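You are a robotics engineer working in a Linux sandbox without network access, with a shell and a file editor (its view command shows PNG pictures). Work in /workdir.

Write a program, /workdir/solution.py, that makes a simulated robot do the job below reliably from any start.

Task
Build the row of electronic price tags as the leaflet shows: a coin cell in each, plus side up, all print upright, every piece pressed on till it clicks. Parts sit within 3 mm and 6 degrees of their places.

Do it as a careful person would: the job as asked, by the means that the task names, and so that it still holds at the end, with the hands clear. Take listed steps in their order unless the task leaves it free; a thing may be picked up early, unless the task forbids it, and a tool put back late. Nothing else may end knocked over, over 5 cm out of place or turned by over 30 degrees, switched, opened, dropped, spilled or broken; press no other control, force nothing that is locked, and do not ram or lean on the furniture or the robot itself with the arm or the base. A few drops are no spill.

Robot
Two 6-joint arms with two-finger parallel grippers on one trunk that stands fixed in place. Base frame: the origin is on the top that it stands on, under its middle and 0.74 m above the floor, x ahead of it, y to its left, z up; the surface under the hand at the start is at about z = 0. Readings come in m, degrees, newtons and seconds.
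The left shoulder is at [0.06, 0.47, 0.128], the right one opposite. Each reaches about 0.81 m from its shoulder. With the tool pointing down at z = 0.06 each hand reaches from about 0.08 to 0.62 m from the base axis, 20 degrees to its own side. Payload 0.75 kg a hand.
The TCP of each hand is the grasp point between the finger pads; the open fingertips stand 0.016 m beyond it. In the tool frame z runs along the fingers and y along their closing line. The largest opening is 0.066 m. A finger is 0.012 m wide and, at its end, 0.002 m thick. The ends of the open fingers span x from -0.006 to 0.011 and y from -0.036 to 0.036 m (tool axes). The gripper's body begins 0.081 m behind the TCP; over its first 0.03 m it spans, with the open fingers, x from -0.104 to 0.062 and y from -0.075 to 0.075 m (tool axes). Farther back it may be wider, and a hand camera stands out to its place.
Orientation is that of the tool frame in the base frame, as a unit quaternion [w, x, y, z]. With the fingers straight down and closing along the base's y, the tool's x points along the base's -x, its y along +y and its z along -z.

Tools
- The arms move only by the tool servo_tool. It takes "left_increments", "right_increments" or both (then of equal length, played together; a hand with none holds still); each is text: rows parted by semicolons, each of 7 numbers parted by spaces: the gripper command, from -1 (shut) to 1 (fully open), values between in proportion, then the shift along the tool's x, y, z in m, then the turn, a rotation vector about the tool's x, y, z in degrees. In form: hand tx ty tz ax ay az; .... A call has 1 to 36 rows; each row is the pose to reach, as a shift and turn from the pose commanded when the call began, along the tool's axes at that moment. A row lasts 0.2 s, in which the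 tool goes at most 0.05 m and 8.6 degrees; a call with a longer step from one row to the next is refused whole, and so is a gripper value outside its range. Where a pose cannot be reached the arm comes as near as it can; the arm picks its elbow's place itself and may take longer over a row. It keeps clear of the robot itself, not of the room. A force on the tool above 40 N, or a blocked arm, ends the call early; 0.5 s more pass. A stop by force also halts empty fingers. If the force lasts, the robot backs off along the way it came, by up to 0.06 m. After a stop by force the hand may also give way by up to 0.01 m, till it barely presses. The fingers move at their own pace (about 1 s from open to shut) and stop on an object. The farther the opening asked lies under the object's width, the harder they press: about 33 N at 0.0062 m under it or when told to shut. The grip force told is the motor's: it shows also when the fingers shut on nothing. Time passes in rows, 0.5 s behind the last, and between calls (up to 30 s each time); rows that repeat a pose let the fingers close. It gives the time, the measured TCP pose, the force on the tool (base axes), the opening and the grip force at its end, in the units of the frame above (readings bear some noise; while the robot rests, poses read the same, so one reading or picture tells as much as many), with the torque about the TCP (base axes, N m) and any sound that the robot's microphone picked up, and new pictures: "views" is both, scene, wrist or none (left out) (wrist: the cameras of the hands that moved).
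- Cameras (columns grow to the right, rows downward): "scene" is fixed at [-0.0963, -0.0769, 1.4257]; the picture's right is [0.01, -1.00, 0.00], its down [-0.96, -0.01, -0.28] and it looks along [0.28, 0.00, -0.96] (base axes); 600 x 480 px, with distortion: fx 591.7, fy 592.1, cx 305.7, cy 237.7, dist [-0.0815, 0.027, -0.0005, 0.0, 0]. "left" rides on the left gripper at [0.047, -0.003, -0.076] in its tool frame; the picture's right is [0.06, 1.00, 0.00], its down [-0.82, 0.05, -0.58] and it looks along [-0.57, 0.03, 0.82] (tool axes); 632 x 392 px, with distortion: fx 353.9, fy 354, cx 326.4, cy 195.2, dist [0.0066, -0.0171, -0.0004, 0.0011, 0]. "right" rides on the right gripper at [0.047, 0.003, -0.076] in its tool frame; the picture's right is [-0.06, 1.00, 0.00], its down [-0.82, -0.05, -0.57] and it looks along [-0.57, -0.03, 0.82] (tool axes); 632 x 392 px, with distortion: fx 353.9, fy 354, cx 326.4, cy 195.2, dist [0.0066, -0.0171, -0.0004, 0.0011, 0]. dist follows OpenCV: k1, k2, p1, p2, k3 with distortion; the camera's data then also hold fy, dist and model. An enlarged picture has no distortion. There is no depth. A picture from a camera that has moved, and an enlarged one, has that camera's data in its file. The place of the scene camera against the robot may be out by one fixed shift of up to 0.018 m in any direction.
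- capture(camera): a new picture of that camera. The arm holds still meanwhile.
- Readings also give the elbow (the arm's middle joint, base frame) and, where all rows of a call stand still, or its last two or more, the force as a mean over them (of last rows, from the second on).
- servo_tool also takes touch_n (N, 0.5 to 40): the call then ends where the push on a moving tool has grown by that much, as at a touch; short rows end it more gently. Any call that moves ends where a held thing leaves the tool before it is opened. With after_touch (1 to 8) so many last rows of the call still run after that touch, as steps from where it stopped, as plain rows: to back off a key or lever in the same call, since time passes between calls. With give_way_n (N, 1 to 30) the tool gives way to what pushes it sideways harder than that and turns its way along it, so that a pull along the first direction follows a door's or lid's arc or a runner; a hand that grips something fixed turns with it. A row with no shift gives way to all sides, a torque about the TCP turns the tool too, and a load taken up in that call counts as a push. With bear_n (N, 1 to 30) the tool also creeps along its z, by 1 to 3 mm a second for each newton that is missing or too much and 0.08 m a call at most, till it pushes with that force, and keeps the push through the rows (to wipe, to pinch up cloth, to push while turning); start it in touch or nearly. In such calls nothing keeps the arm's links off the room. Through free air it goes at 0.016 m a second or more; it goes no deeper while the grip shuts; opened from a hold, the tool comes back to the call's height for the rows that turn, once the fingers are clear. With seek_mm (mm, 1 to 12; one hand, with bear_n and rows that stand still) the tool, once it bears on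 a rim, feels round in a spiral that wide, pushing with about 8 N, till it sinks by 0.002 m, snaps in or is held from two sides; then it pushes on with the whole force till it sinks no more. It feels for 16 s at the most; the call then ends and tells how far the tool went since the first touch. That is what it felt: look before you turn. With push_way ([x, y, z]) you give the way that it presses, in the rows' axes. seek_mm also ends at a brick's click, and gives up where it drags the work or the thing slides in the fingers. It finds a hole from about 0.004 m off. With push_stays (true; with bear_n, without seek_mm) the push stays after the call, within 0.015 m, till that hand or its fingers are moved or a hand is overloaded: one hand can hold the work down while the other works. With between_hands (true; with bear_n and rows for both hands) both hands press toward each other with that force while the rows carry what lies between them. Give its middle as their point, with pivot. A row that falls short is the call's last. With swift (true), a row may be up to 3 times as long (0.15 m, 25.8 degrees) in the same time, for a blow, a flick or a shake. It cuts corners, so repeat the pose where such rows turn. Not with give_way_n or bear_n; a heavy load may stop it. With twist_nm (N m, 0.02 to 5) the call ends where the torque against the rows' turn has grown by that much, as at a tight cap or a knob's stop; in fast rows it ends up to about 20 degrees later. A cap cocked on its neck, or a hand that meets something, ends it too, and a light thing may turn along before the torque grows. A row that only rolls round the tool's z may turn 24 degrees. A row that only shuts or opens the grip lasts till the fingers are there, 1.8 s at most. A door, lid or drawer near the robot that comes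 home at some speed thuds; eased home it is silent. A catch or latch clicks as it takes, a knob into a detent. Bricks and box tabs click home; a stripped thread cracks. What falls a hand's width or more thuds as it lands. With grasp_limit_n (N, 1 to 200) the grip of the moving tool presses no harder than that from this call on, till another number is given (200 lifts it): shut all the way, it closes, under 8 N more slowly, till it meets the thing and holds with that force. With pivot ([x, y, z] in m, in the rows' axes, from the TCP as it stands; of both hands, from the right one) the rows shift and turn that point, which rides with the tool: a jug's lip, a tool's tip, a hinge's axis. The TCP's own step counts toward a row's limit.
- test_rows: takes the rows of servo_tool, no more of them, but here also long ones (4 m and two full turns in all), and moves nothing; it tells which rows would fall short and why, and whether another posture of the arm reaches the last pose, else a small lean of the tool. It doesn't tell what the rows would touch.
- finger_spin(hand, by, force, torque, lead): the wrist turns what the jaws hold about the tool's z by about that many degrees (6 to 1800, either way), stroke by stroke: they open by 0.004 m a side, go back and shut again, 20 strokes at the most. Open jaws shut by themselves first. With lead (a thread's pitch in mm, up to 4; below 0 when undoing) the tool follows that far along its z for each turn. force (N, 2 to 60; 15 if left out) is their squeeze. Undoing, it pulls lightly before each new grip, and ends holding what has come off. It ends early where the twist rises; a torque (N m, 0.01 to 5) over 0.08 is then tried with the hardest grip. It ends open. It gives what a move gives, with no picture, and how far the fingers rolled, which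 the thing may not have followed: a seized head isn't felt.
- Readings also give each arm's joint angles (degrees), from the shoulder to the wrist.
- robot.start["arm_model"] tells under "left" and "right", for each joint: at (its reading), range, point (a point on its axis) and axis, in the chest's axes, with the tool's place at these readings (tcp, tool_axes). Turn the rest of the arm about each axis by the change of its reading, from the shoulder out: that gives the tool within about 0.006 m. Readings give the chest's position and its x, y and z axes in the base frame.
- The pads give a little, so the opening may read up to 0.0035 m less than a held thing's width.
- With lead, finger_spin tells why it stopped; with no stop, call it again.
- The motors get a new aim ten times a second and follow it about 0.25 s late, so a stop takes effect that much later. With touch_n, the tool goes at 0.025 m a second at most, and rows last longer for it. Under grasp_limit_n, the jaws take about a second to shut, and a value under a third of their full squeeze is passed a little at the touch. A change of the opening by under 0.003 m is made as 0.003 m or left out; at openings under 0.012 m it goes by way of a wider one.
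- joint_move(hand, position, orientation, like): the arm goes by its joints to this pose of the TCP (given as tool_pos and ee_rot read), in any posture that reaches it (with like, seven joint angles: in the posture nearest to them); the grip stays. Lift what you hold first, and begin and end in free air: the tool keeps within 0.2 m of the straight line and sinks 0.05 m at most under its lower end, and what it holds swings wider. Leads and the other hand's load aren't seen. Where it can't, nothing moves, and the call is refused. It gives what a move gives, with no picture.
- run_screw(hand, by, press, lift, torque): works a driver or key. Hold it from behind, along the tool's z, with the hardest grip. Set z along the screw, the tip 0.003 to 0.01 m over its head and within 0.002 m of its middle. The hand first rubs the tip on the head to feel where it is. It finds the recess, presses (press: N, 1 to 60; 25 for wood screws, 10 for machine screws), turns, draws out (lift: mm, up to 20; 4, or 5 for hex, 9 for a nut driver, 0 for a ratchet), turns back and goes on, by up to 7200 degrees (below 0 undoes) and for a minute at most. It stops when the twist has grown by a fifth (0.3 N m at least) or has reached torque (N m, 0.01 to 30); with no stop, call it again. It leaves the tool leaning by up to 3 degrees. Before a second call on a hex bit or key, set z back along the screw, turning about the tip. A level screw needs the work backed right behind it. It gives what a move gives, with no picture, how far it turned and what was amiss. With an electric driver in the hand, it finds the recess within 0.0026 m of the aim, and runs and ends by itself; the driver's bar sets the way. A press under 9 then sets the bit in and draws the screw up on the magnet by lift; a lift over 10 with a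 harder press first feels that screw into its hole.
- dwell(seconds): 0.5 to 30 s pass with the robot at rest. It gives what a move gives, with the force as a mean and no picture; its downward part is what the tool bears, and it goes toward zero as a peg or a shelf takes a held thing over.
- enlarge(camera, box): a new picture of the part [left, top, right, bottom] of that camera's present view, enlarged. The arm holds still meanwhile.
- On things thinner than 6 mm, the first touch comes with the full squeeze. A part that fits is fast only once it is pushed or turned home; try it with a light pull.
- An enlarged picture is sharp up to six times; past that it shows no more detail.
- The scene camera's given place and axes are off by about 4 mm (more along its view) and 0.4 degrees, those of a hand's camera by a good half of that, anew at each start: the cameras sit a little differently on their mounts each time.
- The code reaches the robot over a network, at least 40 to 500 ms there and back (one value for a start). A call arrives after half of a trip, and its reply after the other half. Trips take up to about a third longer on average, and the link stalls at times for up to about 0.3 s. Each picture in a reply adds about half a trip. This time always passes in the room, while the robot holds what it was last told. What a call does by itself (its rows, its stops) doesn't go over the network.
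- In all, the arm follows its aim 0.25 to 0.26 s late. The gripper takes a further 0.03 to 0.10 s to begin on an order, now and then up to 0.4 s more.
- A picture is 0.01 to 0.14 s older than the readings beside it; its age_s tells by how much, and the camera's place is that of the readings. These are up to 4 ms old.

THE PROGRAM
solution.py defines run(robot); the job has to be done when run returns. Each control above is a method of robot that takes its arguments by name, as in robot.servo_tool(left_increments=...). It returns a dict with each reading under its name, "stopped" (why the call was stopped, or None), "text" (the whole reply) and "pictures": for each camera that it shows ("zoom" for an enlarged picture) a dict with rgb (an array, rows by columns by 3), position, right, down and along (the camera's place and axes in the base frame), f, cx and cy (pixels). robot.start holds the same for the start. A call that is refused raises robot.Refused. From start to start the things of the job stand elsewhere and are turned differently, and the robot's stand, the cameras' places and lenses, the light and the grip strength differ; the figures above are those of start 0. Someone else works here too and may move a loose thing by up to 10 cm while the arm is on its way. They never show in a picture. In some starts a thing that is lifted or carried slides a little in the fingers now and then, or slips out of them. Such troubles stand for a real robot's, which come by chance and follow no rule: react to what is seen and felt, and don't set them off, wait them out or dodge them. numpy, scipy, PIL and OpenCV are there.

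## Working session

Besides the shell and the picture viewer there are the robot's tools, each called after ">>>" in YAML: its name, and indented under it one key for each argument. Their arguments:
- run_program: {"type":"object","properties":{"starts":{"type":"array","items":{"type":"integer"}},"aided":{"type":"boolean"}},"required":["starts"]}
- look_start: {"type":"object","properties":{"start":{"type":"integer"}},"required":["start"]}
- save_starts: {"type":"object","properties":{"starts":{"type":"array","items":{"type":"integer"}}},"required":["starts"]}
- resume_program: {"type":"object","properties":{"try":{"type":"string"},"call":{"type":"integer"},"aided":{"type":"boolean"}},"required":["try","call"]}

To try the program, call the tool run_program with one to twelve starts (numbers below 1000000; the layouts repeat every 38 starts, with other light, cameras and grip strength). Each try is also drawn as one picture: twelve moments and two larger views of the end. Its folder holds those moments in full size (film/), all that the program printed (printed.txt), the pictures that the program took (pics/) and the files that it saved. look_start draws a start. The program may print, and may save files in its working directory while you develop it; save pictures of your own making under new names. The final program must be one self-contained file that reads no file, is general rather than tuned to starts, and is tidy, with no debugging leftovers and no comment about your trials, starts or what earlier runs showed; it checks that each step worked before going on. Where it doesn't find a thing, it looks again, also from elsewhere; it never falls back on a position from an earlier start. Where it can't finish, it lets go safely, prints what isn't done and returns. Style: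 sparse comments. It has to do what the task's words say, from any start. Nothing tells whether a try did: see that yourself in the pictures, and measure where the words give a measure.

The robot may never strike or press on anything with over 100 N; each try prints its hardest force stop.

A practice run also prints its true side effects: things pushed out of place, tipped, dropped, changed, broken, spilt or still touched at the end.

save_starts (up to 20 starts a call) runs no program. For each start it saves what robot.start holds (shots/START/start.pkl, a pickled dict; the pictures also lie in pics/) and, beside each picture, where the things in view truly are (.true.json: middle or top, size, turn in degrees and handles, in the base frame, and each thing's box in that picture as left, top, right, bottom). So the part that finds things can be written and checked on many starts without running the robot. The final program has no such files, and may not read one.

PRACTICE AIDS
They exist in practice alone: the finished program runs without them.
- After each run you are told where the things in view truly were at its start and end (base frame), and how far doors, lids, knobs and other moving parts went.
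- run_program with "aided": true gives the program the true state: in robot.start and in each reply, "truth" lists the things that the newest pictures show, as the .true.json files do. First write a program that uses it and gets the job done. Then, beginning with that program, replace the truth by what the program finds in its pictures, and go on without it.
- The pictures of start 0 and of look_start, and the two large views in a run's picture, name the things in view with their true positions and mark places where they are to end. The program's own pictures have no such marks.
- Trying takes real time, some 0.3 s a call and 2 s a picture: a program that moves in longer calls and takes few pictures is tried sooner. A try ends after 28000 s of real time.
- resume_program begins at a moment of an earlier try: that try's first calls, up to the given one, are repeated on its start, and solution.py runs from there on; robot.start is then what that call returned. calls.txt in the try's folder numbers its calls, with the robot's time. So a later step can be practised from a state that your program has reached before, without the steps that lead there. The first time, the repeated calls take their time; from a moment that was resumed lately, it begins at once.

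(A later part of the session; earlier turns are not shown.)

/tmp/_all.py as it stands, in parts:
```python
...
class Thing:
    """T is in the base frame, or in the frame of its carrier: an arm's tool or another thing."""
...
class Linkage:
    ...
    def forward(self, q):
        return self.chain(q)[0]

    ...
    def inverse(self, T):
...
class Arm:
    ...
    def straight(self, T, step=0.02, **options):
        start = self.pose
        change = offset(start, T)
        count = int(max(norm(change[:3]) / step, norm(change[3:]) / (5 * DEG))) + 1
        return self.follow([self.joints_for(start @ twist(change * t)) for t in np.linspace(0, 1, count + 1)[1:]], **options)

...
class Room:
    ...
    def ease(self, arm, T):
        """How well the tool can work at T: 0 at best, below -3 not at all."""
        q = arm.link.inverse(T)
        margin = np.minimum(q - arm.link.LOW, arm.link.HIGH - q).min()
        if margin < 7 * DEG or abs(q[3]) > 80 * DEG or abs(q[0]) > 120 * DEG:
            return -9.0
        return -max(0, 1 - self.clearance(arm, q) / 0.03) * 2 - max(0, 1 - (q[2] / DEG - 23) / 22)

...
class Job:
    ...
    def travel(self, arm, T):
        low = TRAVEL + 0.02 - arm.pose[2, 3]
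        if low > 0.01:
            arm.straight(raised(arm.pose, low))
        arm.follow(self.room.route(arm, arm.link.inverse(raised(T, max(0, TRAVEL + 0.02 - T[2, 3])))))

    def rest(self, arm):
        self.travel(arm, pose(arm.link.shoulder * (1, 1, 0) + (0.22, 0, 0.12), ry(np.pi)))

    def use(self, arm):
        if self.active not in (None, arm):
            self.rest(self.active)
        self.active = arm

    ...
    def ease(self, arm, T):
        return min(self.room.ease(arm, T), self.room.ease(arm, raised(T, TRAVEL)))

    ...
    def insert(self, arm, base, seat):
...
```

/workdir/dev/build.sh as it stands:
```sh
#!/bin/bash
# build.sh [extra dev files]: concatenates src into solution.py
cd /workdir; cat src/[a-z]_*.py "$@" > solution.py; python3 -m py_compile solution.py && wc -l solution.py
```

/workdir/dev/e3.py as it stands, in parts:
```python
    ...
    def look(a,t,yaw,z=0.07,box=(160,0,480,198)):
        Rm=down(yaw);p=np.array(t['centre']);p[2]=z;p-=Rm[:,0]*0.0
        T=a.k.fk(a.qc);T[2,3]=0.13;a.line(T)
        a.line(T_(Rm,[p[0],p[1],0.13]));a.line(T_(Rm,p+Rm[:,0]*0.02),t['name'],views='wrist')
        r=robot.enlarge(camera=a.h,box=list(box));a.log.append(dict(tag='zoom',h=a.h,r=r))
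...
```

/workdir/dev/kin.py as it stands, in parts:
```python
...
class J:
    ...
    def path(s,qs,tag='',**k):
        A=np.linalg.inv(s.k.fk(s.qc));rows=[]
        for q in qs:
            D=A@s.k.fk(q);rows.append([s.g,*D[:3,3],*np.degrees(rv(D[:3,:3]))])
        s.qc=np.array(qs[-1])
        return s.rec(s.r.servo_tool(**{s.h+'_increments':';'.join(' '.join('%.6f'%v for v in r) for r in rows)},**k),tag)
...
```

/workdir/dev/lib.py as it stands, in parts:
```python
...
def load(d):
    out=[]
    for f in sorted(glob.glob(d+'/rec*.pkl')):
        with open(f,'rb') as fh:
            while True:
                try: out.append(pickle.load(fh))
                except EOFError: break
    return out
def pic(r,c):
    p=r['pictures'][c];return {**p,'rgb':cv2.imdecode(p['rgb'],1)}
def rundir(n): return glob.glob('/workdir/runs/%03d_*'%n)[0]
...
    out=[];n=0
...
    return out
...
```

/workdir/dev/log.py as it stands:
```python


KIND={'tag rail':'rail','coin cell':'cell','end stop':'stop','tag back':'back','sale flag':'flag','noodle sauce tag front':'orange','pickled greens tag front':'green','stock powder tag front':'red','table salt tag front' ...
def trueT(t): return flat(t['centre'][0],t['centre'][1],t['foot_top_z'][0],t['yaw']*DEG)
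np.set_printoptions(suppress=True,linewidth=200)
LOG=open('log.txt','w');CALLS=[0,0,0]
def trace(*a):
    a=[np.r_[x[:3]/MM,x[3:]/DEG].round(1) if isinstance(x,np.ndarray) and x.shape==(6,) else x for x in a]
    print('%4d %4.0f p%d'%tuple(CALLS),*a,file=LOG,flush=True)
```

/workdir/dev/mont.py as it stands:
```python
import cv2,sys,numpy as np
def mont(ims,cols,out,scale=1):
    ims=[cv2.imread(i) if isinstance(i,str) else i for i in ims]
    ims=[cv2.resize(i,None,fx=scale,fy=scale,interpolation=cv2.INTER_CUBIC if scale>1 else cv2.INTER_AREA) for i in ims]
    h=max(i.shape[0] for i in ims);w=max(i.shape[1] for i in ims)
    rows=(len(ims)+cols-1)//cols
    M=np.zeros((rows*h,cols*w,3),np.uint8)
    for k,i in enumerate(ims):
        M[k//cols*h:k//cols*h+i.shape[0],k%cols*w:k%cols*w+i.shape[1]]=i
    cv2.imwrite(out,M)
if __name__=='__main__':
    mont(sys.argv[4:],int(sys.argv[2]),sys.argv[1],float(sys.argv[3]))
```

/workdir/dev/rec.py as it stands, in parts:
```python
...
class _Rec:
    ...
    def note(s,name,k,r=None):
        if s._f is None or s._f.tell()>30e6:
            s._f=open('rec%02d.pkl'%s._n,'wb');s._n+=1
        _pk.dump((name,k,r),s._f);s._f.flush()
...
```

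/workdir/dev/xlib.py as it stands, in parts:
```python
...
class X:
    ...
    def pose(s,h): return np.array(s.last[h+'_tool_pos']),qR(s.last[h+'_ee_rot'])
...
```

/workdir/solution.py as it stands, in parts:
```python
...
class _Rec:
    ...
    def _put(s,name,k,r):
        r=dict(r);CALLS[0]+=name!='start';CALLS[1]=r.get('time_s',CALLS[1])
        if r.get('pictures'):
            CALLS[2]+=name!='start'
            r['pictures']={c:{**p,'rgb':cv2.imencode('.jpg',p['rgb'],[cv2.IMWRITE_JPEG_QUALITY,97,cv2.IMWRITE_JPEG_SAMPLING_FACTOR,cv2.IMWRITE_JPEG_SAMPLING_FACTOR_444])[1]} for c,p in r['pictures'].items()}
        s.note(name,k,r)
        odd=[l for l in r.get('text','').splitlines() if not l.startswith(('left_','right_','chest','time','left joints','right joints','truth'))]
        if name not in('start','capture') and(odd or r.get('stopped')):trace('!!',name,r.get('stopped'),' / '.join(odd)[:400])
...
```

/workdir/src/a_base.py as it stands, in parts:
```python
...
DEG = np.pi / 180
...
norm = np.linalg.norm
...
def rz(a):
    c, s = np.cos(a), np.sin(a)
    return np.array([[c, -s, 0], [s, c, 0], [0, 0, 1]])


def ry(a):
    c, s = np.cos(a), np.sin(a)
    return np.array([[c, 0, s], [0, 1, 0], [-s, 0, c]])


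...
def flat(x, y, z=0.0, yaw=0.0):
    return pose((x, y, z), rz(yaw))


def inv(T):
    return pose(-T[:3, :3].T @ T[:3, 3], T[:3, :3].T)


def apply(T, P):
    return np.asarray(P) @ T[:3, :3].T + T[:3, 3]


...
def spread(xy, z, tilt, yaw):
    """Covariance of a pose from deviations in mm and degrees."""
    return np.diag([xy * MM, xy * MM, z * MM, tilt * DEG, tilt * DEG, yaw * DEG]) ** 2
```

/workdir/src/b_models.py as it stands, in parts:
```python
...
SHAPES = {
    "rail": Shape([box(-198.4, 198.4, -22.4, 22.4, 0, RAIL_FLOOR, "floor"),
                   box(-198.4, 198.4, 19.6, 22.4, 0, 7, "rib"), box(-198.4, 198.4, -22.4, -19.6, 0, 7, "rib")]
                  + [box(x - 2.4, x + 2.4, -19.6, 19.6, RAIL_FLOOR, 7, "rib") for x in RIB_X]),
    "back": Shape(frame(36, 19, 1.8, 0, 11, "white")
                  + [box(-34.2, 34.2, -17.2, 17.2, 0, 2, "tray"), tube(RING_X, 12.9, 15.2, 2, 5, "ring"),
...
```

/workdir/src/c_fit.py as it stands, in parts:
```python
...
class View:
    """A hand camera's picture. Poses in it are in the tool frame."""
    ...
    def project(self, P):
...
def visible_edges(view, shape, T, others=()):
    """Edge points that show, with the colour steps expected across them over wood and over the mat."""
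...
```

```bash
cd /workdir; grep -v "   see \|   lost\|heard: snap$" runs/012_start0/log.txt | cut -c1-170 | head -190
```

```text
   2    4 p0 PLAN back [0.118 0.196 0.   ] -0.135 left 0.0
   9   16 p3 pick miss back [ 0.2 -0.7 -0.  -0.1 -0.2 -0. ]
  10   18 p3 shut 0.0369
  12   20 p4 held [ 0.3 -2.6  0.1 -0.1 -0.2 -0.1]
  19   31 p7 hover back [-2.1 -0.7  5.5  0.   0.2 -0. ]
  22   35 p8 down back [-0.2  0.5  1.3  0.   0.6 -0. ]
  23   37 p8 push 10 [-1.28, 0.9, 21.79] None [] [ 0.1 -0.   0.5  0.2  0.2  0. ]
  24   39 p8 push 15 [0.35, -0.53, 32.19] None [] [-0.1 -0.1  1.1  0.   0.2 -0. ]
  25   41 p8 !! servo_tool stopped in row 7 (left hand): the force on the tool passed its limit at 40 N (the readings are from after the stop); the commanded pose is now 
  25   41 p8 push 20 [1.91, -2.8, 40.41] stopped in row 7 (left hand): the force on the tool passed its limit at 40 N (the readings are from after the stop); the commande
  26   43 p8 !! servo_tool None stops so far: 1, the hardest at 40 N
  26   43 p8 push 25 [-0.77, 0.48, 36.43] None [] [-0.   0.3  2.5  0.1  0.1  0. ]
  27   44 p8 !! servo_tool stopped in row 3 (left hand): the force on the tool passed its limit at 41 N (the readings are from after the stop); the commanded pose is now 
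  27   44 p8 push 30 None stopped in row 3 (left hand): the force on the tool passed its limit at 41 N (the readings are from after the stop); the commanded pose is now t
  28   46 p8 !! servo_tool None stops so far: 2, the hardest at 41 N
  29   46 p9 pressed back False [ 1.3  0.3  0.9 -0.1  0.1  0.1]
  30   48 p9 !! servo_tool None stops so far: 2, the hardest at 41 N
  31   49 p9 !! servo_tool None stops so far: 2, the hardest at 41 N
  32   49 p10 left back [ 1.5  0.2  0.5 -0.3 -0.3  0.1]
  33   51 p10 !! servo_tool None stops so far: 2, the hardest at 41 N
  34   52 p10 !! servo_tool None stops so far: 2, the hardest at 41 N
  35   55 p10 !! servo_tool None stops so far: 2, the hardest at 41 N
  36   57 p10 !! servo_tool None stops so far: 2, the hardest at 41 N
  36   57 p10 push 5 [-2.84, 2.8, 3.54] None [] [ 1.3 -1.   3.6  0.3  0.5  0. ]
  37   59 p10 !! servo_tool None stops so far: 2, the hardest at 41 N
  37   59 p10 push 10 [-1.24, 1.03, 14.15] None [] [ 1.4 -0.8  3.8  0.3  0.5  0. ]
  38   61 p10 !! servo_tool None stops so far: 2, the hardest at 41 N
  38   61 p10 push 15 [-0.68, 0.57, 21.69] None [] [ 1.4 -0.8  4.1  0.3  0.5  0. ]
  39   63 p10 !! servo_tool None heard: snap / stops so far: 2, the hardest at 41 N
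  39   63 p10 push 20 [-0.97, 0.76, 30.28] None ['heard: snap'] [ 1.4 -1.   5.1  0.4  0.4  0. ]
  40   66 p10 !! servo_tool None stops so far: 2, the hardest at 41 N
  41   67 p10 !! servo_tool None stops so far: 2, the hardest at 41 N
  42   67 p11 poked back [ 1.4  0.1 -0.  -0.4 -0.3  0. ]
  42   67 p11 PLAN back [0.274 0.255 0.   ] -0.057 left -0.1
  43   72 p11 !! servo_tool None stops so far: 2, the hardest at 41 N
  45   74 p12 !! servo_tool None stops so far: 2, the hardest at 41 N
  47   76 p13 !! servo_tool None stops so far: 2, the hardest at 41 N
  48   76 p14 pick miss back [ 2.7 -0.   2.2  0.2 -0.8  0.1]
  49   77 p14 !! servo_tool None stops so far: 2, the hardest at 41 N
  50   77 p15 pick miss back [ 1.6  0.   0.8 -0.1 -0.5  0. ]
  51   79 p15 !! servo_tool None stops so far: 2, the hardest at 41 N
  51   79 p15 shut 0.0369
  52   80 p15 !! servo_tool None stops so far: 2, the hardest at 41 N
  53   80 p16 held [-1.1 -0.9 -0.9  0.   0.5 -0. ]
  54   86 p16 !! servo_tool None stops so far: 2, the hardest at 41 N
  56   88 p17 !! servo_tool None stops so far: 2, the hardest at 41 N
  58   90 p18 !! servo_tool None stops so far: 2, the hardest at 41 N
  59   90 p19 hover back [ 0.6  0.5  9.3  0.3 -0.2  0.2]
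  60   92 p19 !! servo_tool None stops so far: 2, the hardest at 41 N
  61   94 p19 !! servo_tool None stops so far: 2, the hardest at 41 N
  62   94 p20 down back [-1.4 -0.7  1.3  0.1  0.7 -0.1]
  63   96 p20 !! servo_tool None stops so far: 2, the hardest at 41 N
  63   96 p20 push 10 [1.51, -2.31, 21.35] None [] [ 0.1  0.2  0.9 -0.1  0.1 -0. ]
  64   98 p20 !! servo_tool None stops so far: 2, the hardest at 41 N
  64   98 p20 push 15 [-0.7, 0.37, 29.19] None [] [ 0.2  0.3  1.  -0.1  0.1 -0.1]
  65  101 p20 !! servo_tool None stops so far: 2, the hardest at 41 N
  65  101 p20 push 20 [-0.83, 0.18, 36.72] None [] [ 0.2  0.4  1.4 -0.1  0.1 -0.1]
  66  102 p20 !! servo_tool stopped in row 5 (left hand): the force on the tool passed its limit at 40 N (the readings are from after the stop); the commanded pose is now
  66  102 p20 push 25 None stopped in row 5 (left hand): the force on the tool passed its limit at 40 N (the readings are from after the stop); the commanded pose is now 
  67  104 p20 !! servo_tool stopped in row 6 (left hand): the force on the tool passed its limit at 42 N (the readings are from after the stop); the commanded pose is now
  67  104 p20 push 30 None stopped in row 6 (left hand): the force on the tool passed its limit at 42 N (the readings are from after the stop); the commanded pose is now 
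  68  106 p20 !! servo_tool None stops so far: 4, the hardest at 42 N
  69  106 p21 pressed back False [-2.8 -0.6  0.3 -0.1  1.9 -0. ]
  70  107 p21 !! servo_tool None stops so far: 4, the hardest at 42 N
  71  109 p21 !! servo_tool None stops so far: 4, the hardest at 42 N
  72  109 p22 left back [-3.  -0.1  0.2  0.1  2.  -0.3]
  73  110 p22 !! servo_tool None stops so far: 4, the hardest at 42 N
  74  112 p22 !! servo_tool None stops so far: 4, the hardest at 42 N
  75  114 p22 !! servo_tool None stops so far: 4, the hardest at 42 N
  76  116 p22 !! servo_tool None stops so far: 4, the hardest at 42 N
  76  116 p22 push 5 [-4.96, 6.62, 8.97] None [] [-0.1 -0.3  1.4 -0.  -0.  -0. ]
  77  118 p22 !! servo_tool None stops so far: 4, the hardest at 42 N
  77  118 p22 push 10 [-2.99, 3.75, 18.66] None [] [-0.  -0.3  1.5  0.1  0.1  0. ]
  78  120 p22 !! servo_tool None stops so far: 4, the hardest at 42 N
  78  120 p22 push 15 [-1.76, 2.0, 29.19] None [] [ 0.1 -0.1  1.6  0.1  0.1  0. ]
  79  122 p22 !! servo_tool None stops so far: 4, the hardest at 42 N
  79  122 p22 push 20 [-9.32, 12.16, 35.13] None [] [ 0.1 -0.1  1.6  0.2  0.2  0. ]
  80  124 p22 !! servo_tool stopped in row 3 (left hand): the force on the tool passed its limit at 40 N (the readings are from after the stop); the commanded pose is now
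  80  124 p22 push 25 None stopped in row 3 (left hand): the force on the tool passed its limit at 40 N (the readings are from after the stop); the commanded pose is now 
  81  125 p22 !! servo_tool stopped in row 6 (left hand): the force on the tool passed its limit at 45 N (the readings are from after the stop); the commanded pose is now
  81  125 p22 push 30 None stopped in row 6 (left hand): the force on the tool passed its limit at 45 N (the readings are from after the stop); the commanded pose is now 
  82  127 p22 !! servo_tool None stops so far: 6, the hardest at 45 N
  83  129 p22 !! servo_tool None stops so far: 6, the hardest at 45 N
  84  129 p23 poked back [-2.9 -0.1  0.2  0.1  2.  -0.3]
  84  129 p23 PLAN back [0.428 0.277 0.   ] 0.057 right -9.0
  84  129 p23 RELAY -0.4 left [ 0.12 -0.04  0.  ]
  85  130 p23 !! servo_tool None stops so far: 6, the hardest at 45 N
  86  136 p23 !! servo_tool None stops so far: 6, the hardest at 45 N
  88  138 p24 !! servo_tool None stops so far: 6, the hardest at 45 N
  90  139 p25 !! servo_tool None stops so far: 6, the hardest at 45 N
  91  139 p26 pick miss back [ 2.5  0.2  5.5  0.1  0.6 -0.2]
  92  141 p26 !! servo_tool None stops so far: 6, the hardest at 45 N
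  93  141 p27 pick miss back [ 4.7  0.6  2.7 -1.1 -2.8 -0.9]
  94  142 p27 !! servo_tool None stops so far: 6, the hardest at 45 N
  95  142 p28 pick miss back [ 4.4  0.7  2.5 -0.5 -1.  -0.7]
  96  143 p28 !! servo_tool None stops so far: 6, the hardest at 45 N
  97  143 p29 pick miss back [ 4.   0.8  2.8 -0.1 -1.2 -0.5]
  98  144 p29 !! servo_tool None stops so far: 6, the hardest at 45 N
  99  144 p30 pick miss back [ 4.1  0.8  2.5 -0.3 -0.8 -0.4]
 100  146 p30 !! servo_tool None stops so far: 6, the hardest at 45 N
 101  147 p30 !! servo_tool None stops so far: 6, the hardest at 45 N
 101  147 p30 shut 0.0
 102  148 p30 !! servo_tool None stops so far: 6, the hardest at 45 N
 103  148 p31 held [-3.3 -1.3 -1.2 -0.1  0.6 -0.1]
 104  156 p31 !! servo_tool None stops so far: 6, the hardest at 45 N
 106  158 p32 !! servo_tool None stops so far: 6, the hardest at 45 N
 107  160 p32 !! servo_tool None stops so far: 6, the hardest at 45 N
 108  162 p32 !! servo_tool None stops so far: 6, the hardest at 45 N
 109  163 p32 !! servo_tool None stops so far: 6, the hardest at 45 N
 110  163 p33 PLAN back [ 0.125 -0.037 -0.003] 0.057 right 0.0
 111  165 p33 !! servo_tool None stops so far: 6, the hardest at 45 N
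 112  172 p33 !! servo_tool None stops so far: 6, the hardest at 45 N
 113  174 p33 !! servo_tool None stops so far: 6, the hardest at 45 N
 114  182 p33 !! servo_tool None stops so far: 6, the hardest at 45 N
 116  184 p34 !! servo_tool None stops so far: 6, the hardest at 45 N
 118  186 p35 !! servo_tool None stops so far: 6, the hardest at 45 N
 119  186 p36 pick miss back [-3.6  1.1  6.6  0.1  0.4  0.3]
 120  187 p36 !! servo_tool None stops so far: 6, the hardest at 45 N
 121  187 p37 pick miss back [-4.4  0.8  7.6  0.2  0.5  0.3]
 122  188 p37 !! servo_tool None stops so far: 6, the hardest at 45 N
 123  188 p38 pick miss back [-4.9  0.9  8.1  0.3  0.5  0.1]
 124  190 p38 !! servo_tool None stops so far: 6, the hardest at 45 N
 125  190 p39 pick miss back [-5.3  0.8  8.5  0.2  0.6  0.2]
 126  191 p39 !! servo_tool None stops so far: 6, the hardest at 45 N
 127  191 p40 pick miss back [-5.6  0.7  8.7  0.3  0.6  0.2]
 128  192 p40 !! servo_tool None stops so far: 6, the hardest at 45 N
 129  194 p40 !! servo_tool None stops so far: 6, the hardest at 45 N
 129  194 p40 shut 0.0
 130  195 p40 !! servo_tool None stops so far: 6, the hardest at 45 N
 131  195 p41 held [ 4.7  7.9 -7.9  1.  -0.4 -0.5]
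 132  200 p41 !! servo_tool None stops so far: 6, the hardest at 45 N
 134  201 p42 !! servo_tool None stops so far: 6, the hardest at 45 N
 136  203 p43 !! servo_tool None stops so far: 6, the hardest at 45 N
 137  203 p44 hover back [-1.9  7.9  7.6  0.7  1.1 -1.1]
 138  205 p44 !! servo_tool None stops so far: 6, the hardest at 45 N
 139  207 p44 !! servo_tool None stops so far: 6, the hardest at 45 N
 140  207 p45 down back [ 0.8  5.8  3.8  0.4  0.4 -0.2]
 141  208 p45 !! servo_tool None stops so far: 6, the hardest at 45 N
 142  208 p46 hover back [-1.2  0.9  4.2 -0.   0.4 -0.3]
 143  210 p46 !! servo_tool None stops so far: 6, the hardest at 45 N
 144  212 p46 !! servo_tool None stops so far: 6, the hardest at 45 N
 145  212 p47 down back [-1.9  1.3  3.8  0.6  0.6 -0. ]
 146  214 p47 !! servo_tool None stops so far: 6, the hardest at 45 N
 147  214 p48 hover back [-1.7  0.6  6.   0.3  0.5  0.1]
 148  215 p48 !! servo_tool None stops so far: 6, the hardest at 45 N
 149  218 p48 !! servo_tool None stops so far: 6, the hardest at 45 N
 150  218 p49 down back [-2.7  1.4  3.7  0.6  0.9 -0. ]
 151  219 p49 !! servo_tool None stops so far: 6, the hardest at 45 N
 152  219 p50 hover back [-0.6 -0.9  2.2 -0.6  0.1 -0.2]
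 153  220 p50 !! servo_tool None stops so far: 6, the hardest at 45 N
 154  223 p50 !! servo_tool None stops so far: 6, the hardest at 45 N
 155  223 p51 down back [-1.9  2.5  1.   0.4  0.7 -0.2]
 156  225 p51 !! servo_tool None stops so far: 6, the hardest at 45 N
 156  225 p51 push 10 [-4.41, -5.59, 24.83] None [] [0.1 0.2 0.2 0.  0.2 0. ]
 157  227 p51 !! servo_tool None stops so far: 6, the hardest at 45 N
 157  227 p51 push 15 [-0.16, -0.45, 35.74] None [] [0.5 0.4 0.6 0.  0.2 0. ]
 158  228 p51 !! servo_tool stopped in row 5 (right hand): the force on the tool passed its limit at 40 N (the readings are from after the stop); the commanded pose is no
 158  228 p51 push 20 None stopped in row 5 (right hand): the force on the tool passed its limit at 40 N (the readings are from after the stop); the commanded pose is now
 159  230 p51 !! servo_tool stopped in row 7 (right hand): the force on the tool passed its limit at 40 N (the readings are from after the stop); the commanded pose is no
 159  230 p51 push 25 [-1.62, -0.05, 39.49] stopped in row 7 (right hand): the force on the tool passed its limit at 40 N (the readings are from after the stop); the comm
 160  232 p51 !! servo_tool stopped in row 6 (right hand): the force on the tool passed its limit at 46 N (the readings are from after the stop); the commanded pose is no
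 160  232 p51 push 30 None stopped in row 6 (right hand): the force on the tool passed its limit at 46 N (the readings are from after the stop); the commanded pose is now
 161  234 p51 !! servo_tool None stops so far: 9, the hardest at 46 N
 162  234 p52 pressed back False [-2.3  4.2  1.3  0.9  1.2 -0. ]
 163  236 p52 !! servo_tool None stops so far: 9, the hardest at 46 N
 164  238 p52 !! servo_tool None stops so far: 9, the hardest at 46 N
 165  238 p53 left back [-2.3  4.   0.4  0.9  1.   0.1]
 166  239 p53 !! servo_tool None stops so far: 9, the hardest at 46 N
 167  240 p53 !! servo_tool None stops so far: 9, the hardest at 46 N
 168  242 p53 !! servo_tool None stops so far: 9, the hardest at 46 N
 169  244 p53 !! servo_tool None stops so far: 9, the hardest at 46 N
 169  244 p53 push 5 [-0.83, 0.01, 12.54] None [] [-0.4 -0.1  0.2 -0.1 -0.1 -0.2]
 170  247 p53 !! servo_tool None stops so far: 9, the hardest at 46 N
 170  247 p53 push 10 [0.54, 0.9, 22.5] None [] [-0.2 -0.   0.4 -0.2  0.  -0. ]
 171  249 p53 !! servo_tool None stops so far: 9, the hardest at 46 N
 171  249 p53 push 15 [-0.56, -0.01, 29.83] None [] [-0.1  0.1  0.5 -0.2  0.  -0. ]
 172  251 p53 !! servo_tool None stops so far: 9, the hardest at 46 N
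 172  251 p53 push 20 [-0.46, -0.18, 36.98] None [] [-0.1 -0.   0.7 -0.2 -0.   0.1]
 173  252 p53 !! servo_tool stopped in row 5 (right hand): the force on the tool passed its limit at 41 N (the readings are from after the stop); the commanded pose is no
 173  252 p53 push 25 None stopped in row 5 (right hand): the force on the tool passed its limit at 41 N (the readings are from after the stop); the commanded pose is now
 174  254 p53 !! servo_tool stopped in row 6 (right hand): the force on the tool passed its limit at 46 N (the readings are from after the stop); the commanded pose is no
 174  254 p53 push 30 None stopped in row 6 (right hand): the force on the tool passed its limit at 46 N (the readings are from after the stop); the commanded pose is now
 175  256 p53 !! servo_tool None stops so far: 11, the hardest at 46 N
 176  258 p53 !! servo_tool None stops so far: 11, the hardest at 46 N
 177  258 p54 poked back [-2.3  4.1  0.4  1.   1.   0.1]
 177  258 p54 PLAN back [0.128 0.31  0.   ] 0.135 right -9.0
 177  258 p54 RELAY -0.57 left [ 0.12 -0.04  0.  ]
 178  266 p54 !! servo_tool None stops so far: 11, the hardest at 46 N
 179  267 p54 !! servo_tool None stops so far: 11, the hardest at 46 N
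 180  271 p54 !! servo_tool None stops so far: 11, the hardest at 46 N
```

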